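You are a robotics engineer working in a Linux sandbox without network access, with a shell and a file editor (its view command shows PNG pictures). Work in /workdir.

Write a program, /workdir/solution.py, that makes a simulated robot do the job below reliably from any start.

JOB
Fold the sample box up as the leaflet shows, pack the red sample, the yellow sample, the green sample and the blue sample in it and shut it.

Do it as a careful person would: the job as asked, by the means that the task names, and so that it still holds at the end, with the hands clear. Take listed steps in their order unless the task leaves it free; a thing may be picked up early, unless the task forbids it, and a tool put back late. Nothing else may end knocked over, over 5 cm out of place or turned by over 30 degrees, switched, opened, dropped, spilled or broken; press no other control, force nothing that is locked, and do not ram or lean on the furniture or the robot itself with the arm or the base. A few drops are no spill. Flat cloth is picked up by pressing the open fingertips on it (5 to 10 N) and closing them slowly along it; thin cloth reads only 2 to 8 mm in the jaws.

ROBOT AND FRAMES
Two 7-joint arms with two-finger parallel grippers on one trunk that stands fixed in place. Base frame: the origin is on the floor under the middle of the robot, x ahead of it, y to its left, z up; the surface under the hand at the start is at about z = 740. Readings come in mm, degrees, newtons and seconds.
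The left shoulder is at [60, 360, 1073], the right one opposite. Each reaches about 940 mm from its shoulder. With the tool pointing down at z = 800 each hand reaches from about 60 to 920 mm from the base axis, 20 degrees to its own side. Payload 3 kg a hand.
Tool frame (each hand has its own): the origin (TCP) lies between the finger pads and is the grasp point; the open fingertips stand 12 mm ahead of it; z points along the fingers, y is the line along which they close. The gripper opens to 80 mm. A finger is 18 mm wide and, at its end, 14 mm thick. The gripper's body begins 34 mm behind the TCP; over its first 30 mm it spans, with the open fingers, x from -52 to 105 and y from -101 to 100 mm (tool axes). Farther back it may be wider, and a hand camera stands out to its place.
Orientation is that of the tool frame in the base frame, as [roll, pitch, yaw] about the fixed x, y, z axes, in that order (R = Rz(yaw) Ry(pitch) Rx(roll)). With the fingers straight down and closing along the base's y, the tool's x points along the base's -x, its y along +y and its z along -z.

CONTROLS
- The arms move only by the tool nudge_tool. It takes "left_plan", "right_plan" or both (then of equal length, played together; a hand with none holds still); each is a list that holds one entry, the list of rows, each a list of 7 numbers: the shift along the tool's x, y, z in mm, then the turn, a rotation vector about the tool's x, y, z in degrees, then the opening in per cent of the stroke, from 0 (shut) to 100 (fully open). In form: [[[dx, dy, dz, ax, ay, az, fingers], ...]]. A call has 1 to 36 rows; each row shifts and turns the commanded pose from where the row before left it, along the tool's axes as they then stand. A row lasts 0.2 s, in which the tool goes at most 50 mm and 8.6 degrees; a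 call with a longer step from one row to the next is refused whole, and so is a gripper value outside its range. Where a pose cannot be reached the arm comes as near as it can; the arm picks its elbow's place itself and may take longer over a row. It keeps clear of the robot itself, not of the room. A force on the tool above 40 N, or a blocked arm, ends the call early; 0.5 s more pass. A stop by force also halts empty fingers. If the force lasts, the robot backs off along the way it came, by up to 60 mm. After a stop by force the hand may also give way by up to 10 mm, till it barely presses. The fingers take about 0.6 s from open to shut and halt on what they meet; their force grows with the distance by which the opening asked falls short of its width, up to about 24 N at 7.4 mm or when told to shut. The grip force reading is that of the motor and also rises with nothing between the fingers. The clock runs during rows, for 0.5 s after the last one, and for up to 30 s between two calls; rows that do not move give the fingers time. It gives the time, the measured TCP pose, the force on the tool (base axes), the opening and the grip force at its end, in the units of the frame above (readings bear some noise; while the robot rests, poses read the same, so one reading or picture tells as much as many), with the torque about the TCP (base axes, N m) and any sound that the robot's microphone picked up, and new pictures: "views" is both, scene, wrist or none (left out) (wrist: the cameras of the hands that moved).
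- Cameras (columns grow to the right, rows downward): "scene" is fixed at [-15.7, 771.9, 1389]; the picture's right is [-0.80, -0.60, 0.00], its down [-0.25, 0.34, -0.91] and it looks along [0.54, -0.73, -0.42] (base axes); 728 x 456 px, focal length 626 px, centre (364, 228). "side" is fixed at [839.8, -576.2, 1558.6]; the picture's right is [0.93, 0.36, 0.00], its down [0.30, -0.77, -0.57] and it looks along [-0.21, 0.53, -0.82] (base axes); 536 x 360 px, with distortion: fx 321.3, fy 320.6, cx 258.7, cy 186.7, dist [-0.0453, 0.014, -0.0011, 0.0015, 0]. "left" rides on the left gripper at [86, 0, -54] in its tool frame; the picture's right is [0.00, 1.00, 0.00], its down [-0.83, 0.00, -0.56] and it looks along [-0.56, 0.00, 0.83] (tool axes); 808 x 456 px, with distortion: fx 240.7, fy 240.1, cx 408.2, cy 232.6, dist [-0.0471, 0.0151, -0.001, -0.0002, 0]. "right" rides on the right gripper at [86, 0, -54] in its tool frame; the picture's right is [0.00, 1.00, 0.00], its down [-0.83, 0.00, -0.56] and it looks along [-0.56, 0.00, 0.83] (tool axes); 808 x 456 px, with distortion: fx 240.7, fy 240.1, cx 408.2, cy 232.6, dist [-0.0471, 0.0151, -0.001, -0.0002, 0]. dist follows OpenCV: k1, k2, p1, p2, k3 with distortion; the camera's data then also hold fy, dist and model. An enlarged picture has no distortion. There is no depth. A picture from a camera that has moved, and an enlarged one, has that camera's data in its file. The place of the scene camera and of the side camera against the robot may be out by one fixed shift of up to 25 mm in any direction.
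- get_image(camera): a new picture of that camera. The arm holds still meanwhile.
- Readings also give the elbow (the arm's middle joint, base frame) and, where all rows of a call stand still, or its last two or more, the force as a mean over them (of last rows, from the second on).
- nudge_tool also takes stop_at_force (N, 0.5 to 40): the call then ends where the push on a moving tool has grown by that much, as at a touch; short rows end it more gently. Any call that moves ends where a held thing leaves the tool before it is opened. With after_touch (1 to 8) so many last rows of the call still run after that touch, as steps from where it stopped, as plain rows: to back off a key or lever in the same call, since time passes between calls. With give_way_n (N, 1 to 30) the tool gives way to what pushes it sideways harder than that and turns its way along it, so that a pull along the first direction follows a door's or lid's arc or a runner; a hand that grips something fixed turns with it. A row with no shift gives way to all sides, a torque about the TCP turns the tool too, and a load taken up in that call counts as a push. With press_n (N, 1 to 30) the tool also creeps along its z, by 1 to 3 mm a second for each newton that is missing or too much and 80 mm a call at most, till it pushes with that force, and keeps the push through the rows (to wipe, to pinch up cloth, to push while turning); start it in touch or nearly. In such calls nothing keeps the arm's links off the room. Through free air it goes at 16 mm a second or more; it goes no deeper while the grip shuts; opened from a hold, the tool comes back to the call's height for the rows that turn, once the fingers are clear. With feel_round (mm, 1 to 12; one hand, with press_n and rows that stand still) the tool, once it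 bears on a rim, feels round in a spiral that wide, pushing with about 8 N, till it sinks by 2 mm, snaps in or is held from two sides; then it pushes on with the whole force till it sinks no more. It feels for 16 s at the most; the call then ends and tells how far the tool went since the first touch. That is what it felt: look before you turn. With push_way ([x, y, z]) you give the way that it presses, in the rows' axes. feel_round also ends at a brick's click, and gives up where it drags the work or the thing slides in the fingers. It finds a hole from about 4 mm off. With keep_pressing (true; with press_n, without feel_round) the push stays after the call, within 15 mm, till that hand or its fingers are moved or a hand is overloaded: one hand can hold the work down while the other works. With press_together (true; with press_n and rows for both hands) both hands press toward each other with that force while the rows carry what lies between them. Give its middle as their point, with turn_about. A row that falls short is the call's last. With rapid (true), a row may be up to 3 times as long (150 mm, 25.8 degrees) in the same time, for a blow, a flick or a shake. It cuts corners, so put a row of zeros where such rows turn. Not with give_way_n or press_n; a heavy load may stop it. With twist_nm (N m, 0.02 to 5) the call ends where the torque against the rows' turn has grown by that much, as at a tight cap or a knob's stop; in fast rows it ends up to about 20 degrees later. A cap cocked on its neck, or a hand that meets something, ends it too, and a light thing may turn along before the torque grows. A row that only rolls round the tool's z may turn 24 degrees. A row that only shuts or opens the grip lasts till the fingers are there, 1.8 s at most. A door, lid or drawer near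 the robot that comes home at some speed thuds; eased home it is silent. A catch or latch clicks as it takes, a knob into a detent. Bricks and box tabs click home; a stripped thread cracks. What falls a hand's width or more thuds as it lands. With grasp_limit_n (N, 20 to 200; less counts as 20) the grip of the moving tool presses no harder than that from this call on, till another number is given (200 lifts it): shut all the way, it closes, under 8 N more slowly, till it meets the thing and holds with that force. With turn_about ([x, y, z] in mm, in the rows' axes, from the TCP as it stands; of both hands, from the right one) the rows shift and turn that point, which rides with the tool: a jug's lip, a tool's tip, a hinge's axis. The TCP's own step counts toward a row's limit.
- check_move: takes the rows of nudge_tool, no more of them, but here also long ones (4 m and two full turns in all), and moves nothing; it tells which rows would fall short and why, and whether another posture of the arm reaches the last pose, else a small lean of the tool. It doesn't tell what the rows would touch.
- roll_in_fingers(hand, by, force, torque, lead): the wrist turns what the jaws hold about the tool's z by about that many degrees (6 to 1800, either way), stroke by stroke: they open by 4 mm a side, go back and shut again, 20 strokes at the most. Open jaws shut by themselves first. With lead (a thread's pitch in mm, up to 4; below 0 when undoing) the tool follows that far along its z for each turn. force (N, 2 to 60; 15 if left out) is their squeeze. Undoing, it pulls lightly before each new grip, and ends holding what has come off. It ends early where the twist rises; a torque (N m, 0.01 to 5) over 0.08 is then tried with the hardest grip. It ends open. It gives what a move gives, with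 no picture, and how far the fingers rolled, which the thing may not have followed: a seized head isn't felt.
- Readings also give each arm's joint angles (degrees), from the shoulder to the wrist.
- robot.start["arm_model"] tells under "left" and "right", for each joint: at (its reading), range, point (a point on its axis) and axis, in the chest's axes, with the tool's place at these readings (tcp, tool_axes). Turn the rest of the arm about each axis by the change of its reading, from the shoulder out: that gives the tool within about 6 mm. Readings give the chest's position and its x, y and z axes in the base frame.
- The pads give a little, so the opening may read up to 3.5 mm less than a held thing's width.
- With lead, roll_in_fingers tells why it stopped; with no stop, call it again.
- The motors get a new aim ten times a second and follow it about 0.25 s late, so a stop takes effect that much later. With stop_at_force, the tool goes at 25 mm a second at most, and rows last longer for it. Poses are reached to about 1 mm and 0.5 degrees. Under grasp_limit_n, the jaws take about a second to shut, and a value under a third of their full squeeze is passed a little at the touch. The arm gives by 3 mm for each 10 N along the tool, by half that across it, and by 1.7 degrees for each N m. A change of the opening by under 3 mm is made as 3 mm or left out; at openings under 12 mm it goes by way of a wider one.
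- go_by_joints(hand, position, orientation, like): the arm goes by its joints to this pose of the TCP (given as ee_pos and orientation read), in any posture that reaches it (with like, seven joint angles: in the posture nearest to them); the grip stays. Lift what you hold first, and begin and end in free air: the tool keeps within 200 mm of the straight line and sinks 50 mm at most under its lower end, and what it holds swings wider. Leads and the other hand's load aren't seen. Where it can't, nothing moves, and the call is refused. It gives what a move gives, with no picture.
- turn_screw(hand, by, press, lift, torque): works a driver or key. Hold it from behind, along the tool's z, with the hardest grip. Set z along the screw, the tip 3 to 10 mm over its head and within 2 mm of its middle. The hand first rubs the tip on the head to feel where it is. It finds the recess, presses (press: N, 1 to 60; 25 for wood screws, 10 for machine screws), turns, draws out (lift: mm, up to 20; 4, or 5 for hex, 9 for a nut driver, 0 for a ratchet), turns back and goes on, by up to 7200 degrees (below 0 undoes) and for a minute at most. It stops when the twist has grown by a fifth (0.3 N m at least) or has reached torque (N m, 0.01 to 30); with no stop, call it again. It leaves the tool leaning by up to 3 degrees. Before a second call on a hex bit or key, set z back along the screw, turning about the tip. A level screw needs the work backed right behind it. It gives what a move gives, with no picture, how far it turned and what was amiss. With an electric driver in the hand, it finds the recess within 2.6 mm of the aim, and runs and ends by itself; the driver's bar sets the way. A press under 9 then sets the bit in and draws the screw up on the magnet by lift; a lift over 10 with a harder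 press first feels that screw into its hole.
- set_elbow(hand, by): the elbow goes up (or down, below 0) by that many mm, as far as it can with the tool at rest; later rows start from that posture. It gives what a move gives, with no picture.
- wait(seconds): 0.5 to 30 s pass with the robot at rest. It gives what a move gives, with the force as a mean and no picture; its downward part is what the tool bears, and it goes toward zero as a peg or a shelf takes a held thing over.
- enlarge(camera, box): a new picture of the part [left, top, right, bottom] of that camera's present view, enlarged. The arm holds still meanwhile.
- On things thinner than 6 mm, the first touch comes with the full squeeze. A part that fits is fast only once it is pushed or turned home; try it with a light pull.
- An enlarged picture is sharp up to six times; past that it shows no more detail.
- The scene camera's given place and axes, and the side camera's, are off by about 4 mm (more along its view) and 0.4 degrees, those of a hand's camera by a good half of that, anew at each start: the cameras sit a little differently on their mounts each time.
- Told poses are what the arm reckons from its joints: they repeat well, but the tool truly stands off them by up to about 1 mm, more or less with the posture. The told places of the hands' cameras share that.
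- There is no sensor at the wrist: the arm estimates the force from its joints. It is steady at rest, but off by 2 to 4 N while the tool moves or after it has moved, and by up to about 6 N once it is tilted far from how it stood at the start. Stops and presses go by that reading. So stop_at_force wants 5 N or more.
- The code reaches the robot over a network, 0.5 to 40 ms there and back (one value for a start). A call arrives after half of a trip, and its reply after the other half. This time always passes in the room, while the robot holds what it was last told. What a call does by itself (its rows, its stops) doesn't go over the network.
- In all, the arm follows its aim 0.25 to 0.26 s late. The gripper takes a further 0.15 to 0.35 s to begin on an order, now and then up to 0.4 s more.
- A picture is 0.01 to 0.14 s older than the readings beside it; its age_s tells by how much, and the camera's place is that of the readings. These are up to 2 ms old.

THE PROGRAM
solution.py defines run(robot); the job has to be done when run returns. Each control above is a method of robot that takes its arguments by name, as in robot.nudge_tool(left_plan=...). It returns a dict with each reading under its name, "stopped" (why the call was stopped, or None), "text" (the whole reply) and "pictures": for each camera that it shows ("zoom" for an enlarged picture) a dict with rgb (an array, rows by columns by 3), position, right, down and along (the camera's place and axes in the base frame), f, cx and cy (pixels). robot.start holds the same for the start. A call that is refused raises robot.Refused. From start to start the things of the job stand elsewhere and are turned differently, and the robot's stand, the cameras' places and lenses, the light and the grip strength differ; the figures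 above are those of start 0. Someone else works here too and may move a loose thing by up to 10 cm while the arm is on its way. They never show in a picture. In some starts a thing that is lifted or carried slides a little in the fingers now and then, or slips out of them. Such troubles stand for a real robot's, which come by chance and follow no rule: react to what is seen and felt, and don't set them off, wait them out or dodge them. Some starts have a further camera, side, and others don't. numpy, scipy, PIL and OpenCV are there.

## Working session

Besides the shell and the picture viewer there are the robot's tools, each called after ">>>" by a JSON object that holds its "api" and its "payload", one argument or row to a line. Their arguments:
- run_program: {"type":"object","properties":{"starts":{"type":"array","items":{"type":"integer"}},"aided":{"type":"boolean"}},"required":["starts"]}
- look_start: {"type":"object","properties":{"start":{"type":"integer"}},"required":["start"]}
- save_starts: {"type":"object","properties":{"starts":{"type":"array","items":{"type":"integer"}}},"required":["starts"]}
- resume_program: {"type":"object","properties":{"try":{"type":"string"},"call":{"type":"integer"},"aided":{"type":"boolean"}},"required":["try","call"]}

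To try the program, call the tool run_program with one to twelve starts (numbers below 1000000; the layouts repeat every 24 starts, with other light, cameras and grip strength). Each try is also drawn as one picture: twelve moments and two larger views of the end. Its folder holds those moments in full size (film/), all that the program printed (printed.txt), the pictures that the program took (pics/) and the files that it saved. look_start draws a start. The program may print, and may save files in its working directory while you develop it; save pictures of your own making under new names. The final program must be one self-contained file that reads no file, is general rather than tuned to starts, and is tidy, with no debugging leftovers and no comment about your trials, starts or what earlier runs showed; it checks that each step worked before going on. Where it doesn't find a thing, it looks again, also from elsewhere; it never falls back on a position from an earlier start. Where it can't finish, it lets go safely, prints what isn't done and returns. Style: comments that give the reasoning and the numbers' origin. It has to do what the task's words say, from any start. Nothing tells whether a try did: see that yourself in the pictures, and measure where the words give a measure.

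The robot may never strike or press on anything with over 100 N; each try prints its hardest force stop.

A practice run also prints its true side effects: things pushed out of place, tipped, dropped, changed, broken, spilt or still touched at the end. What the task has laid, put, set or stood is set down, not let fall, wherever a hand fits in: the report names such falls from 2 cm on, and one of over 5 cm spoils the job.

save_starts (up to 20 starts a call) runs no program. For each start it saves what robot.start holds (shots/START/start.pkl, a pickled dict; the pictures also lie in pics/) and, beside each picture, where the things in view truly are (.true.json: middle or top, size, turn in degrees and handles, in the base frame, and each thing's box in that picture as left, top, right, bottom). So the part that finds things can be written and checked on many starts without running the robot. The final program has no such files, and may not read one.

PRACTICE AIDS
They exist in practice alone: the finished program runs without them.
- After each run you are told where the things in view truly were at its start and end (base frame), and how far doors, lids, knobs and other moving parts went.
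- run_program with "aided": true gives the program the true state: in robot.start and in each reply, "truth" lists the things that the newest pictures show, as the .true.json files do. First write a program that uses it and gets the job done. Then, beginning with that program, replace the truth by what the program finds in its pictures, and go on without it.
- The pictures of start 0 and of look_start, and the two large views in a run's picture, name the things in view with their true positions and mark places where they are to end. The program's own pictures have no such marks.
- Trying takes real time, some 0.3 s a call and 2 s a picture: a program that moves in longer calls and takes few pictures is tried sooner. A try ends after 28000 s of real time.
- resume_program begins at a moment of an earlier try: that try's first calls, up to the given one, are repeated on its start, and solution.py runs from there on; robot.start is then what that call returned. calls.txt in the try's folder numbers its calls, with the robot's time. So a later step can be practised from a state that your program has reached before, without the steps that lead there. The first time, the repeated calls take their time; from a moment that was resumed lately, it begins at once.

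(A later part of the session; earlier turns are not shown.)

```bash
cd /workdir; cat src/50_samples.py src/55_table.py src/60_rig.py
```

```text
# ---------------------------------------------------------------------------
# The samples: painted covers, found by colour and fitted by their outline
# ---------------------------------------------------------------------------

HUES = {"red": 355, "yellow": 47, "green": 141, "blue": 212}  # in packing order
SAMPLE_LENGTH, SAMPLE_WIDTH, SAMPLE_HEIGHT = 72.0, 25.0, 31.0


def make_sample_hull():
    """Points on a cover's hull: straight walls, a round back and ends that curve in."""
    points = []
    for z, half_length, half_width in ((0, 30, 12.5), (6, 34, 12.5), (20, 36, 12.5),
                                       (26, 35, 10.5), (29.5, 33, 6), (31, 30, 0)):
        points += [(a * half_length, b * half_width, z) for a in (-1, 1) for b in (-1, 1)]
    return np.array(points, float)


SAMPLE_HULL = make_sample_hull()


class Sample:
    """A sample's place: the middle of its foot in the base frame, and its long axis."""

    def __init__(self, foot, yaw):
        self.foot, self.yaw = np.asarray(foot, float), yaw

    def to_base(self, points):
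        return np.asarray(points, float) @ rot(Z, self.yaw).T + self.foot

    def outline(self, view, grow=1.0):
        middle = vec(0, 0, SAMPLE_HEIGHT / 2)
        pixels = view.project(self.to_base(middle + (SAMPLE_HULL - middle) * grow))
        return cv2.convexHull(pixels.astype(np.float32))[:, 0]


def paint_masks(colour):
    """Where each paint shows.

    The limits part the paints from their look-alikes: the tan table and the brown cut
    edges (yellow), the pale green bench next door, and the floor, half as bright as blue.
    """
    hue, saturation, value = cv2.split(cv2.cvtColor(colour, cv2.COLOR_RGB2HSV))
    least = {"red": (0.35, 0.25), "yellow": (0.48, 0.45), "green": (0.33, 0.25), "blue": (0.38, 0.55)}
    return {name: (np.abs(wrap(hue - own)) < 14) & (saturation > least[name][0]) & (value > least[name][1])
            for name, own in HUES.items()}


def paint_votes(view, name):
    """Per pixel 1: this paint, -1: plainly something else, 0: dark or another sample."""
    masks = paint_masks(view.colour)
    unsure = np.any(list(masks.values()), 0) | (view.colour[..., 1] < 0.42)
    return np.where(masks[name], 1.0, np.where(unsure, 0.0, -1.0)).astype(np.float32)


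def votes_inside(votes, outline):
    """The votes within an outline, weighted by how much of each pixel it covers."""
    low = np.maximum(np.floor(outline.min(0)).astype(int) - 2, 0)
    high = np.minimum(np.ceil(outline.max(0)).astype(int) + 3, votes.shape[::-1])
    if np.any(high <= low):
        return np.zeros(1)
    fine = 4  # drawn this much finer than the pixels
    cover = np.zeros(((high - low) * fine)[::-1], np.uint8)
    cv2.fillConvexPoly(cover, np.round((outline - low + 0.5) * fine - 0.5).astype(np.int32), 255)
    cover = cv2.resize(cover, tuple(int(n) for n in high - low), interpolation=cv2.INTER_AREA) / 255.0
    return cover * votes[low[1]:high[1], low[0]:high[0]]


def fit_sample(guess, views, votes):
    """Move and turn the model until its outlines hold the most paint."""
    def score(sample):
        return sum(votes_inside(v, sample.outline(view)).sum() for view, v in zip(views, votes))

    best = max((Sample(guess.foot, guess.yaw + turn) for turn in range(0, 180, 20)), key=score)
    best_score = score(best)
    for step in (6, 3, 1.5, 0.7, 0.35):
        for _ in range(8):
            moves = [Sample(best.to_base(s * step * axis), best.yaw) for s in (-1, 1) for axis in (X, Y)]
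            moves += [Sample(best.foot, best.yaw + s * 2 * step) for s in (-1, 1)]
            scores = [score(move) for move in moves]
            if max(scores) <= best_score:
                break
            best, best_score = moves[int(np.argmax(scores))], max(scores)
    return best


def likeness(sample, views, votes):
    """Share of the outline filled with paint, less the paint just outside it (1: perfect)."""
    area = filled = spilt = 0.0
    for view, v in zip(views, votes):
        if view.sees([sample.to_base((0, 0, SAMPLE_HEIGHT / 2))])[0]:
            inner, outer = (votes_inside(v, sample.outline(view, grow)) for grow in (1.0, 1.35))
            area += cv2.contourArea(sample.outline(view))
            filled += inner.sum()
            spilt += outer[outer > 0].sum() - inner[inner > 0].sum()
    return (filled - 2 * spilt) / area if area else 0.0


def find_sample(name, views, level, plausible):
    """The best-fitting patch of this paint at a plausible place, or None."""
    votes = [paint_votes(view, name) for view in views]
    guesses = []
    for view, v in zip(views, votes):
        _, _, stats, middles = cv2.connectedComponentsWithStats((v > 0).astype(np.uint8))
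        eye = view.pose()[0]
        for area, ray in zip(stats[1:, cv2.CC_STAT_AREA], view.rays(middles)[1:]):
            depth = (level + SAMPLE_HEIGHT / 2 - eye[2]) / ray[2]
            foot = eye + depth * ray - SAMPLE_HEIGHT / 2 * Z
            # The smallest side of a sample covers 775 mm2.
            big = depth > 0 and area * (depth / view.focal[0]) ** 2 > 400
            if big and plausible(foot) and all(np.linalg.norm(foot - g.foot) > 20 for g in guesses):
                guesses.append(Sample(foot, 0))
    fits = [fit_sample(guess, views, votes) for guess in guesses]
    rated = [(likeness(fit, views, votes), fit) for fit in fits if plausible(fit.foot)]
    rating, best = max(rated, key=lambda r: r[0], default=(0, None))
    return best if rating > 0.45 else None
# ---------------------------------------------------------------------------
# The table: where it is bare, and how high the things on it may stand
# ---------------------------------------------------------------------------

CELL = 4.0
GRID_X, GRID_Y = np.arange(240, 1140, CELL), np.arange(-860, 660, CELL)
GRID = np.stack(np.meshgrid(GRID_X, GRID_Y, indexing="ij"), -1)


def cells(points):
    """Index of the grid cell under each point."""
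    index = np.round((np.asarray(points)[..., :2] - GRID[0, 0]) / CELL).astype(int)
    return np.clip(index[..., 0], 0, len(GRID_X) - 1), np.clip(index[..., 1], 0, len(GRID_Y) - 1)


def disc(radius):
    reach = np.arange(-int(radius / CELL), int(radius / CELL) + 1) * CELL
    return (np.hypot(*np.meshgrid(reach, reach)) <= radius + 0.5).astype(np.uint8)


class Table:
    """The job's own table top: its front edge, its two ends and a map of heights."""

    def __init__(self, views, box):
        self.views, self.level = views, box["z"]
        self.ground = np.dstack([GRID, np.full(GRID.shape[:2], self.level)])
        self.seen = [v.sees(self.ground.reshape(-1, 3)).reshape(GRID.shape[:2]) for v in views]
        self.colours = [lookup(cv2.GaussianBlur(v.colour, (0, 0), 1.0), v.project(self.ground)) for v in views]
        flat = box.from_base(self.ground.reshape(-1, 3)) * vec(1, 1, 0)
        blank = in_blank(flat).reshape(GRID.shape[:2])
        self.blank = ndimage.binary_dilation(blank, disc(12))
        # What lies round the blank is mostly table, which gives the table's colour.
        self.own = self.like(ndimage.binary_dilation(blank, disc(28)) & ~self.blank)
        middle = np.abs(GRID_Y - box["y"]) < 300
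        first = GRID_X[self.own.argmax(0)][middle & self.own.any(0)]
        self.edge = np.percentile(first, 30)
        # Across the table, the top runs on for as long as a fifth of a 200 mm band is bare.
        band = (GRID_X > self.edge + 40) & (GRID_X < self.edge + 240)
        runs = ndimage.label((self.own | self.blank)[band].mean(0) > 0.2)[0]
        along = GRID_Y[runs == runs[cells(box.origin)[1]]]
        self.right_end, self.left_end = along[0], along[-1]
        self.heights = None

    def like(self, patch):
        """Cells that some view shows in this patch's tint; shade changes only the brightness."""
        tints = [np.log((c[..., [0, 2]] + 0.01) / (c[..., [1]] + 0.01)) for c in self.colours]
        known = [t[patch & seen] for t, seen in zip(tints, self.seen)]
        if not sum(len(k) for k in known):
            return np.zeros_like(patch)
        tint = np.median(np.concatenate(known), 0)
        return np.any([ndimage.binary_opening(seen & (np.linalg.norm(t - tint, axis=2) < 0.055)
                                              & (c[..., 1] > 0.35), np.ones((2, 2)))
                       for t, c, seen in zip(tints, self.colours, self.seen)], 0)

    def holds(self, point, margin=0.0):
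        return point[0] > self.edge + margin and self.right_end + margin < point[1] < self.left_end - margin

    def map_heights(self, samples):
        """Heights of everything but the box and the samples, which move."""
        x, y = GRID[..., 0], GRID[..., 1]
        beyond = self.like((y > self.left_end + 12) & (y < self.left_end + 28)
                           & (x > self.edge) & (x < self.edge + 300))
        bare = self.own | self.blank | (beyond & (y > self.left_end)) | (np.abs(y - self.left_end - 2) < 12)
        bare |= (x < self.edge + 10) & (y < self.left_end)  # in front of the table there is only floor
        for view, seen in zip(self.views, self.seen):
            hidden = np.zeros(view.pale.shape, np.uint8)
            for sample in samples:
                cv2.fillConvexPoly(hidden, np.round(sample.outline(view, 1.3)).astype(np.int32), 1)
            bare |= seen & (lookup(hidden, view.project(self.ground)) > 0) & (y < self.left_end + 20)
        taken = ndimage.binary_opening(~bare, np.ones((3, 3)))
        # Tools and trays get 120 mm. Whatever hides the table for more than 160 mm is
        # taken for a leaflet: it leans back by 36 degrees and overhangs its stand.
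        self.heights = 120.0 * taken
        for j in range(len(GRID_Y)):
            for run, in ndimage.find_objects(ndimage.label(taken[:, j] & (GRID_X > self.edge + 60))[0]):
                if (run.stop - run.start) * CELL > 160 and GRID_Y[j] > self.right_end:
                    behind = GRID_X[run.start:] - GRID_X[run.start]
                    self.heights[run.start:, j] = np.minimum(15 + 1.4 * behind, 290)
                    break
# ---------------------------------------------------------------------------
# Moving the arms
#
# A waypoint is (position, axes, opening in mm) in the box frame; None keeps a part
# as it is. The two arms reckon their places up to 3 mm apart, so the right arm sets
# the frame and the left one gets an offset.
# ---------------------------------------------------------------------------

HANDS = ("left", "right")
OTHER = {"left": "right", "right": "left"}
SHOULDER = {"left": vec(60, 360, 1073), "right": vec(60, -360, 1073)}
YAW_MIDDLE = {"left": -88, "right": 68}  # the last joint turns 165 degrees either way of this
TIP = 12.0          # fingertips ahead of the TCP
FINGER = 13.2       # a fingertip's thickness
FINGER_HALF = 8.75  # half its width
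STIFFNESS = 2.3     # N for each mm that the aim lies under a surface
STAY = (None, None, None)


class Slipped(Trouble):
    """What the hand carried has left it."""


def lean_and_yaw(hand, axes):
    """Split an orientation into a lean (rotation vector) and a yaw within the wrist's range."""
    back = -axes[:, 2]
    across = np.cross(Z, back)
    size = np.linalg.norm(across)
    lean = across / size * np.arctan2(size, back[2]) if size > 1e-9 else np.zeros(3)
    upright = Rotation.from_rotvec(-lean).as_matrix() @ axes @ DOWN
    yaw = np.degrees(np.arctan2(upright[1, 0], upright[0, 0]))
    return lean, YAW_MIDDLE[hand] + wrap(yaw - YAW_MIDDLE[hand])


def rows_needed(hand, start, end, step, turn):
    (lean0, yaw0), (lean1, yaw1) = lean_and_yaw(hand, start[1]), lean_and_yaw(hand, end[1])
    angle = np.degrees(np.linalg.norm(lean1 - lean0)) + abs(yaw1 - yaw0)
    return int(max(1, np.ceil(np.linalg.norm(end[0] - start[0]) / step), np.ceil(angle / turn)))


def between(hand, start, end, count):
    """Poses from start to end; the yaw goes the way that stays within the wrist's range."""
    (lean0, yaw0), (lean1, yaw1) = lean_and_yaw(hand, start[1]), lean_and_yaw(hand, end[1])
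    return [(start[0] + (end[0] - start[0]) * f,
             Rotation.from_rotvec(lean0 + (lean1 - lean0) * f).as_matrix() @ tool(yaw0 + (yaw1 - yaw0) * f),
             end[2]) for f in np.arange(1, count + 1) / count]


def as_rows(start, poses):
    return [[float(n) for n in (*(a[1].T @ (b[0] - a[0])),
                                *Rotation.from_matrix(a[1].T @ b[1]).as_rotvec(degrees=True), b[2] / 0.8)]
            for a, b in zip([start] + poses, poses)]


def tip_drop(axes):
    """From the TCP to the lowest line of the fingertips, for a hand that leans edgewise."""
    return axes @ vec(-7.5 * np.clip(axes[2, 0] * 50, -1, 1), 0, TIP)


class Rig:
    def __init__(self, robot):
        self.robot = robot
        self.reading = robot.start
        self.box = Box({})
        self.mount = {hand: np.zeros(8) for hand in HANDS}
        self.sink = {hand: 0.0 for hand in HANDS}  # how much too high each arm reckons itself
        self.aim = {hand: (*self.told(hand), float(np.clip(self.width(hand), 0, 80))) for hand in HANDS}
        self.clicks = 0

    # -- readings --

    def note(self, reply):
        if "left_ee_pos" in reply:
            self.reading = reply
        self.clicks += sum(line.count("click") for line in reply["text"].splitlines()
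                           if line.startswith("heard"))
        return reply

    def told(self, hand):
        return (vec(*self.reading[hand + "_ee_pos"]),
                Rotation.from_euler("xyz", self.reading[hand + "_orientation"], degrees=True).as_matrix())

    def offset(self, hand):
        return vec(*self.mount[hand][6:], -self.sink[hand])

    def at(self, hand):
        """The measured TCP in the box frame."""
        return self.box.from_base(self.told(hand)[0] + self.offset(hand))

    def aimed(self, hand):
        """The commanded waypoint."""
        position, axes, opening = self.aim[hand]
        return self.box.from_base(position + self.offset(hand)), self.box.axes.T @ axes, opening

    def width(self, hand):
        return self.reading[hand + "_width"]

    def force(self, hand):
        return self.box.axes.T @ vec(*self.reading[hand + "_ft_force"])

    def local(self, position, axes, opening=None):
        """A waypoint from a pose in the base frame."""
        return self.box.from_base(position), self.box.axes.T @ axes, opening

    def view(self, hand):
        picture = self.note(self.robot.get_image(camera=hand))["pictures"][hand]
        own, other = ((self.told(h)[0] + self.offset(h), self.told(h)[1], self.width(h))
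                      for h in (hand, OTHER[hand]))
        return View(picture, self.mount[hand], own, other)

    def wait(self, seconds):
        self.note(self.robot.wait(seconds=seconds))

    # -- motion --

    def sync(self, hand):
        """Count further rows from where the hand really is, which cancels its lag."""
        self.aim[hand] = (*self.told(hand), self.aim[hand][2])

    def resolve(self, hand, waypoint, last):
        position, axes, opening = waypoint
        return (last[0] if position is None else self.box.to_base(position) - self.offset(hand),
                last[1] if axes is None else self.box.axes @ axes,
                last[2] if opening is None else float(opening))

    def paths(self, routes, step, turn):
        """One pose for each row; hands that move together reach their waypoints together."""
        paths = {hand: [self.aim[hand]] for hand in routes}
        for waypoints in zip(*routes.values()):
            ends = {h: self.resolve(h, w, paths[h][-1]) for h, w in zip(routes, waypoints)}
            count = max(rows_needed(h, paths[h][-1], ends[h], step, turn) for h in routes)
            for hand in routes:
                paths[hand] += between(hand, paths[hand][-1], ends[hand], count)
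        return {hand: path[1:] for hand, path in paths.items()}

    def go_both(self, routes, step=40, turn=8, hold=0, carrying=False, **options):
        """Move through waypoints at step mm a row, then stand for hold rows.

        Returns whether a touch asked for with stop_at_force has ended the move.
        """
        paths = {h: path + path[-1:] * hold for h, path in self.paths(routes, step, turn).items()}
        resumed = 0
        while all(paths.values()):
            plans = {h + "_plan": [as_rows(self.aim[h], path[:36])] for h, path in paths.items()}
            reply = self.note(self.robot.nudge_tool(**plans, **options))
            stopped, done = reply["stopped"], 36
            fell_short = "short by" in reply["text"]
            for hand, path in paths.items():
                self.aim[hand] = path[:36][-1]
                position, axes = self.told(hand)
                off = np.linalg.norm(position - self.aim[hand][0])
                twisted = np.degrees(Rotation.from_matrix(axes.T @ self.aim[hand][1]).magnitude())
                if stopped or fell_short or "press_n" in options:
                    self.sync(hand)
                if fell_short and not stopped and (off > 12 or twisted > 4):
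                    raise Trouble(f"the {hand} hand cannot reach its place")
            if stopped and "left the tool" in stopped:
                if carrying:
                    raise Slipped(stopped)
                # Card that slides off a finger is reported like a lost load: carry on.
                resumed += 1
                row = re.search(r"row (\d+)", stopped)
                done = int(row.group(1)) - 1 if row else 0
                if resumed > 8:
                    raise Trouble(stopped)
            elif stopped and "stop_at_force" in options:
                return True
            elif stopped:
                raise Trouble(stopped)
            paths = {hand: path[done:] for hand, path in paths.items()}
        return False

    def go(self, hand, *waypoints, **options):
        return self.go_both({hand: waypoints}, **options)

    def shift(self, hand, by, **options):
        return self.go(hand, (self.aimed(hand)[0] + by, None, None), **options)

    def grip(self, hand, opening, **options):
        self.go(hand, (None, None, opening), hold=3, **options)

    def rise(self, hand, height, **options):
        """Straight up, so that no finger drags over the card."""
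        self.shift(hand, max(0.0, height - self.aimed(hand)[0][2]) * Z, **options)

    def hover(self, hand, waypoint, height, **options):
        """Up, then across to stand over a waypoint."""
        here, (position, axes, opening) = self.aimed(hand)[0], waypoint
        height = max(height, position[2])
        self.go(hand, (vec(*here[:2], max(height, here[2])), None, None),
                (vec(*position[:2], height), axes, opening), **options)

    def descend(self, hand, waypoint, slow=15, **options):
        """Down onto a waypoint; a quick move overshoots by 2 mm, so the end is slow."""
        position, axes, opening = waypoint
        above = min(self.aimed(hand)[0][2], position[2] + slow)
        self.go(hand, (vec(*position[:2], above), axes, opening), step=25, **options)
        self.sync(hand)
        self.go(hand, waypoint, step=5, **options)

    def hop(self, hand, waypoint, height=110, **options):
        self.hover(hand, waypoint, height, **options)
        self.descend(hand, waypoint, **options)

    def hold_down(self, hand, u, v, axes, opening=80, newtons=22, top=CARD, height=110):
        """Pin the card with the fingertips, and stay so: the arm is a spring.

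        Returns how much higher than expected the surface is.
        """
        touch = vec(u, v, top) - tip_drop(axes)
        self.hop(hand, (touch + 2 * Z, axes, opening), height)
        self.go(hand, (touch - newtons / STIFFNESS * Z, None, None), step=3, hold=1)
        error = self.at(hand)[2] - touch[2]
        if abs(error) > 4:
            raise Trouble(f"the {hand} hand does not find the card where it should be")
        return error

    def way(self, hand, direction):
        return [float(n) for n in self.aimed(hand)[1].T @ unit(direction)]
```

```bash
cd /workdir; cat src/65_plan.py core.py; cat /tmp/t6.py; cat wrap.txt last.sh all.sh mk.sh
```

```text
# ---------------------------------------------------------------------------
# Planning how a sample is taken and where it is put
# ---------------------------------------------------------------------------

# Two rows of two. The 19 mm between the rows take a finger opened by 3 mm, and the
# rows keep clear of the inner wall (v = 64) and of the back ears.
SLOTS = {"red": (40, -23), "yellow": (40, 21), "green": (-40, -23), "blue": (-40, 21)}


class Grasp:
    """A way to take a sample, given in the sample's frame.

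    The hand may lean about its closing line (pitch) or a little across it (roll), grip
    off the middle, or come askew, so that the closing jaws turn the sample into line.
    """

    def __init__(self, endwise, flipped, pitch, roll, offset, askew):
        yaw = 90 * endwise + 180 * flipped
        self.axes = rot(Z, yaw) @ rot(Y, pitch) @ rot(X, roll) @ DOWN
        # The walls are straight up to 20 mm; an end is solid only at the arch above them.
        self.point = vec(offset, 0, 24 if endwise else 20)
        self.askew = askew
        self.size = SAMPLE_LENGTH if endwise else SAMPLE_WIDTH
        self.openings = (80,) if endwise else (60,) if askew else (50, 38)
        # Only a plain grip with the palm nearly level fits into the box.
        self.packs = not (endwise or roll or offset or askew) and abs(pitch) <= 10
        self.cost = abs(pitch) / 10 + abs(roll) / 5 + abs(offset) / 20 + abs(askew) / 10 + 6 * endwise

    def held(self, sample):
        """The tool's pose with the sample in its jaws."""
        return sample.to_base(self.point), rot(Z, sample.yaw) @ self.axes

    def before(self, sample):
        position, axes = self.held(sample)
        return position, rot(Z, self.askew) @ axes

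    def palm_is_clear(self):
        palm = lattice([-24, 0, 24], [-12, 0, 12], [-34]) @ self.axes.T + self.point
        return np.all((palm[:, 2] > SAMPLE_HEIGHT + 3) | (np.abs(palm[:, 0]) > SAMPLE_LENGTH / 2 + 3))


def make_grasps():
    pitches = range(-40, 41, 10)
    ways = np.vstack([lattice([0], [0, 1], pitches, [-10, 0, 10], [-18, 0, 18], range(-40, 41, 20)),
                      lattice([1], [0, 1], pitches, [-10, 0, 10], [0], [0])])
    return sorted((g for g in (Grasp(*way) for way in ways) if g.palm_is_clear()), key=lambda g: g.cost)


GRASPS = make_grasps()


HAND_POINTS = np.vstack([
    lattice(np.linspace(-24, 24, 5), np.linspace(-100, 100, 21), [-34]),             # palm
    lattice([-32, 32], np.linspace(-102, 102, 9), [-55, -95]),                       # body
    lattice([-52], [-17, 0, 17], [-46, -80]),                                        # its plug
    lattice([74, 97], [-15, 0, 15], [-47]), lattice([112], [-15, 0, 15], [-68]),     # camera
    [(48 * c, 48 * s, z) for c, s in map(cos_sin, range(0, 360, 45)) for z in (-120, -170, -230)]])
BALL = 62 * np.array([(c * r, s * r, z) for c, s in map(cos_sin, range(0, 360, 45))
                      for r, z in ((1, 0), (0.7, -0.7))])


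def finger_points(opening):
    """The outer faces of the fingers, which flare from 18 mm above the tip."""
    profile = [(1, TIP), (7, TIP), (FINGER, TIP), (19, -14), (25, -22)]
    return np.array([(x, s * (opening / 2 + y), z) for y, z in profile for s in (-1, 1) for x in (-9, 0, 9)])


def wrist_centre(hand, position, axes):
    """From the arm model: 207 mm behind the TCP and 88 mm aside, toward the shoulder."""
    flange = position - 207 * axes[:, 2]
    toward = SHOULDER[hand] + 200 * Z - flange
    return flange + 88 * unit(toward - axes[:, 2] * (toward @ axes[:, 2]))


def within_reach(hand, position, axes):
    """The stretched arm holds the wrist 715 mm from the shoulder; keep 15 mm in hand."""
    stretch = np.linalg.norm(wrist_centre(hand, position, axes) - SHOULDER[hand])
    bearing = np.degrees(np.arctan2(*(position - SHOULDER[hand])[1::-1]))
    last_joint = lean_and_yaw(hand, axes)[1] - YAW_MIDDLE[hand] - bearing + (-22 if hand == "left" else 22)
    return 320 < stretch < 700 and abs(last_joint) < 140


class Clearance:
    """Heights of all that a hand must miss, widened by a tight and by a roomy margin."""

    def __init__(self, table, box, samples):
        self.level = table.level
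        loose = np.zeros(GRID.shape[:2], np.float32)
        for solid, axes, origin, _ in box.solids():
            low, high = solid.outline.min(0), solid.outline.max(0)
            points = lattice(np.arange(low[0], high[0] + 1, 3), np.arange(low[1], high[1] + 1, 3), [0])
            points = points[solid.holds(points)] @ axes.T + origin
            np.maximum.at(loose, cells(points), points[:, 2] + CARD / 2 - self.level)
        for sample in samples:
            points = sample.to_base(lattice(np.linspace(-35, 35, 25), np.linspace(-11, 11, 9), [SAMPLE_HEIGHT]))
            np.maximum.at(loose, cells(points), points[:, 2] - self.level)
        fixed = table.heights.astype(np.float32)
        self.tight, self.roomy = (np.maximum(cv2.dilate(loose, disc(near)), cv2.dilate(fixed, disc(far)))
                                  for near, far in ((4, 8), (12, 24)))

    def cost(self, hand, position, axes, opening):
        """0 with room to spare, 3 if tight, None if the arm cannot stand there."""
        if not within_reach(hand, position, axes):
            return None
        wrist = wrist_centre(hand, position, axes)
        forearm = wrist + 130 * unit(SHOULDER[hand] + 200 * Z - wrist)
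        points = np.vstack([np.vstack([HAND_POINTS, finger_points(opening)]) @ axes.T + position,
                            wrist + BALL, forearm + BALL])
        under, height = cells(points), points[:, 2] - self.level
        if np.all(height > self.roomy[under] + 2):
            return 0
        return 3 if np.all(height > self.tight[under] + 2) else None


def holds_on(sample, clearance, grasps=GRASPS, enough=10):
    """The plainest ways to take a sample: (cost, hand, grasp, opening)."""
    ways = []
    for grasp in grasps:
        if len(ways) >= enough and grasp.cost > ways[enough - 1][0]:
            break
        for hand in HANDS:
            costs = [(clearance.cost(hand, *grasp.before(sample), opening), opening) for opening in grasp.openings]
            costs = [(cost + 0.5 * (opening < 50), opening) for cost, opening in costs if cost is not None]
            if costs:
                cost, opening = min(costs)
                ways.append((cost + grasp.cost, hand, grasp, opening))
        ways.sort(key=lambda way: way[0])
    return ways[:enough]


def plan_into_box(sample, slot, box, clearance):
    """Plans (hand, grasp, opening, target) that take a sample straight to its slot."""
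    foot = box.to_base((*slot, CARD))
    plans = []
    for cost, hand, grasp, opening in holds_on(sample, clearance, [g for g in GRASPS if g.packs]):
        for target in (Sample(foot, box["yaw"] + turn) for turn in (0, 180)):
            if within_reach(hand, *grasp.held(target)):
                turn = np.diff([lean_and_yaw(hand, grasp.held(s)[1])[1] for s in (sample, target)])[0]
                plans.append((cost + abs(turn) / 180, (hand, grasp, opening, target)))
    return [plan for _, plan in sorted(plans, key=lambda p: p[0])]


def plan_to_park(sample, table, clearance, busy):
    """Plans that set a sample down outside the busy area, best where the right hand can pack it."""
    ways = holds_on(sample, clearance)
    free = ~busy & (clearance.roomy < CARD / 2)
    upright = [grasp for grasp in GRASPS if grasp.cost == 0]
    footprint = lattice(np.linspace(-36, 36, 7), [-12, 0, 12], [0])
    spots = []
    for x, y, yaw in lattice(np.arange(table.edge + 25, table.edge + 420, 15),
                             np.arange(table.left_end - 25, table.left_end - 420, -15), range(0, 180, 30)):
        spot = Sample((x, y, table.level), yaw)
        corners = spot.to_base(footprint)
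        if ways and free[cells(corners)].all() and all(table.holds(c, 12) for c in corners[[0, 2, -3, -1]]):
            again = [cost + 4 * (hand == "left") for hand in HANDS for grasp in upright
                     for cost in [clearance.cost(hand, *grasp.held(spot), 50)] if cost is not None]
            spots.append((min(again, default=7) + np.linalg.norm(spot.foot - sample.foot) / 150, spot))
    plans = []
    for spot_cost, spot in sorted(spots, key=lambda s: s[0]):
        for cost, hand, grasp, opening in ways:
            for target in (spot, Sample(spot.foot, spot.yaw + 180)):
                room = clearance.cost(hand, *grasp.held(target), opening)
                if room is not None:
                    plans.append((cost + spot_cost + room, (hand, grasp, opening, target)))
        if len(plans) > 60:
            break
    return [plan for _, plan in sorted(plans, key=lambda p: p[0])]


def busy_area(start, work):
    """Cells that the blank sweeps on its way to the work place, or fingers visit there."""
    blank = lattice(np.arange(-140, 141, 3), np.arange(-290, 173, 3), [0])
    blank = blank[in_blank(blank)]
    busy = np.zeros(GRID.shape[:2], bool)
    for f in np.linspace(0, 1, 12):
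        busy[cells(start.changed({k: start[k] + f * (work[k] - start[k]) for k in "xy"}).to_base(blank))] = True
        busy[cells(work.changed({"yaw": f * start["yaw"]}).to_base(blank))] = True
    u, v, _ = np.moveaxis(work.from_base(np.dstack([GRID, GRID[..., 0]])), -1, 0)
    busy |= (np.abs(u) < 260) & (v < -30)    # the sides' and wings' work
    busy |= (np.abs(u) < 140) & (v < 125)    # the ears'
    busy |= (np.abs(u) < 12) & (v < 206)     # the inner wall's
    return ndimage.binary_dilation(busy, disc(12))


def in_the_way(sample, busy):
    return busy[cells(sample.to_base(lattice(np.linspace(-36, 36, 7), [-12, 12], [0])))].any()


def choose_work_place(table, box, samples):
    """Where to fold: square to the robot, in reach of both arms and with room all round.

    The far wing is out of reach beyond x = 620, and the left hand's holds beyond
    y = -250. The hands stand out 260 mm past the middle at the front wall and 390 mm
    at the lid. Within that, as few samples as may be should need moving.
    """
    x = np.clip(table.edge + 70, 595, 620)
    low = max(table.right_end + 390, -250)
    high = max(low, min(table.left_end - 260, -150))

    def bother(work):
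        busy = busy_area(box, work)
        return sum(in_the_way(sample, busy) for sample in samples) + abs(work["y"] + 170) / 200

    return min((box.changed({"x": x, "y": y, "yaw": 0.0}) for y in np.linspace(low, high, 5)), key=bother)
import glob
_src=''.join(open(f).read()+'\n\n' for f in sorted(glob.glob('/workdir/src/[0-8]*.py')))
open('/tmp/core_all.py','w').write(_src)
exec(compile(_src,'/tmp/core_all.py','exec'))
np.set_printoptions(precision=2,suppress=True,linewidth=200)
def hand_of(r,h): return (vec(*r[h+'_ee_pos']),Rotation.from_euler('xyz',r[h+'_orientation'],degrees=True).as_matrix(),r[h+'_width'])
def overlay(view,box,path,scale=2,pale=False):
    im=view.rgb[...,::-1].copy() if not pale else cv2.cvtColor(np.clip(view.pale*200,0,255).astype(np.uint8),cv2.COLOR_GRAY2BGR)
    im=cv2.resize(im,None,fx=scale,fy=scale,interpolation=cv2.INTER_CUBIC)
    e=Edges(view,box); f=e.found()
    for p,ok in zip(e.pixels,f): cv2.circle(im,tuple(int(x) for x in ((p+.5)*scale-.5)*16),20,(0,200,0) if ok else (0,0,255),-1,cv2.LINE_AA,4)
    if path: cv2.imwrite(path,im)
    return im

import pickle,json
def start_views(st):
    r=pickle.load(open(f'/workdir/shots/{st}/start.pkl','rb'))
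    return [View(r['pictures'][h],np.zeros(8),hand_of(r,h),hand_of(r,o)) for h,o in (('right','left'),('left','right'))],r
def start_truth(st):
    T={}
    for f in glob.glob(f'/workdir/shots/{st}/pics/*.true.json'):
        j=json.load(open(f)); j=j if isinstance(j,list) else j.get('things',j)
        for t in j: T[t['name']]=t
    return T
import sys,pickle,time; sys.path.insert(0,'/workdir')
from core import *
ims=[]
def truemap(tb,st):
    T=start_truth(st); L=T['leaflet']; x,y=GRID[...,0],GRID[...,1]
    H=tb.heights.copy(); H[(y>tb.right_end+30)&((y<tb.left_end+25)|(x>tb.edge+110))]=0
    x0=L['centre'][0]-96; m=(abs(y-L['centre'][1])<212)&(x>x0); H[m]=np.minimum(15+1.4*(x-x0),290)[m]
    i=cells(vec(tb.edge+150,0))[0]; cols=np.where((GRID_Y>tb.left_end+25)&(tb.heights[i+2]>10))[0]; j=cols[0]+5; x0=GRID_X[(tb.heights[:,j]==15).argmax()]
    m=(y>=GRID_Y[cols[0]])&(x>=x0); H[m]=np.minimum(15+1.4*(x-x0),290)[m]; tb.heights=H
def desc(p):
    h,g,o,t=p; return f"{h[0]}{'E' if g.size>50 else ''}{g.cost:.0f}a{g.askew}/{o}"
for st in range(24):
    V,r=start_views(st); T=start_truth(st); t=time.time()
    b=T['sample box']; box=Box(dict(x=b['centre'][0],y=b['centre'][1],z=740,yaw=wrap(b['yaw']-180)))
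    for v in V: refine(box,[v],dict(x=.3,y=.3,yaw=.3),(16,10,6,4,3),mounts=[v.mount])
    tb=Table(V,box); S={k:Sample((*T[k+' sample']['centre'][:2],740),T[k+' sample']['yaw']) for k in HUES}
    tb.map_heights(S.values()); truemap(tb,st); work=choose_work_place(tb,box,S.values()); busy=busy_area(box,work)
    print(st,f"y{box['y']:.0f}->{work['y']:.0f}",end=' ')
    im=cv2.applyColorMap(np.clip(tb.heights*.85,0,255).astype(np.uint8),cv2.COLORMAP_TURBO); im[tb.heights==0]=255; im[tb.own&(tb.heights==0)]=(200,220,230); im[busy&(tb.heights==0)]=(200,200,200)
    im=cv2.resize(im,None,fx=2,fy=2,interpolation=0)
    def draw(s,k,fill):
        q=((s.to_base([(-36,-12,0),(36,-12,0),(36,12,0),(-36,12,0)])[:,:2]-GRID[0,0])/CELL*2)[:,::-1].round().astype(np.int32)
        c=dict(red=(0,0,255),yellow=(0,200,200),green=(0,160,0),blue=(255,0,0))[k]
        cv2.fillConvexPoly(im,q,c) if fill else cv2.polylines(im,[q],True,c)
    for k in S: draw(S[k],k,1)
    for k in sorted(S,key=lambda k:-S[k].foot[1]):
        if in_the_way(S[k],busy):
            P=plan_to_park(S[k],tb,Clearance(tb,box,[S[j] for j in S if j!=k]),busy)
            if P: print('park',k[0],desc(P[0]),end=' '); S[k]=P[0][3]; draw(S[k],k,0)
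            else: print('PARKFAIL',k[0],end=' ')
    print('|',end=' ')
    fb=work.changed({**{k:90 for k in SIDES+EARS+WINGS},'front':90,'top':90,'inner':90,'back':43,'lid':4,'flap':73})
    none=np.zeros_like(busy); none[cells(fb.to_base(lattice(range(-115,116,2),range(-300,95,2),[0])))]=True
    for k in list(S):
        for i in range(3):
            C=Clearance(tb,fb,[S[j] for j in S if j!=k]); P=plan_into_box(S[k],SLOTS[k],fb,C)
            if P: print(k[0],desc(P[0]),end='; '); break
            P=plan_to_park(S[k],tb,C,none)
            if not P: print(k[0],'FAIL',len(holds_on(S[k],C)),end='; '); break
            print(k[0],'relay',desc(P[0]),end=' '); S[k]=P[0][3]; draw(S[k],k,0)
        del S[k]
    print(round(time.time()-t,1))
    ims.append(cv2.putText(im[100:420,150:650].copy(),str(st),(5,15),0,.5,(0,0,0)))
cv2.imwrite('v/a.png',cv2.resize(np.vstack([np.hstack(ims[i:i+4]) for i in range(0,24,4)]),None,fx=.8,fy=.8,interpolation=cv2.INTER_AREA))
_run=run
def run(robot):
    try: _run(robot)
    except Stop as e:
        print('ABORT',e)
        try: robot.enlarge(camera='side',box=[120,60,380,240])
        except Exception: pass
    finally: print('\n'*4000)
#!/bin/bash
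d=$(ls -d runs/* | sort -V | tail -1); echo $d; grep -v '^\s*$' $d/printed.txt | cut -c1-${1:-230}
#!/bin/bash
# prints the printed.txt of all starts of the newest run
n=$(ls -d runs/* | sort -V | tail -1 | sed 's/_start.*//')
for d in $(ls -d ${n}_start* | sort -V); do echo "== $d"; grep -v '^\s*$' $d/printed.txt | grep -E "${2:-.}" | cut -c1-${1:-200}; done
#!/bin/bash
cat lib1.py steps.py - wrap.txt > solution.py; python3 -m py_compile solution.py
```

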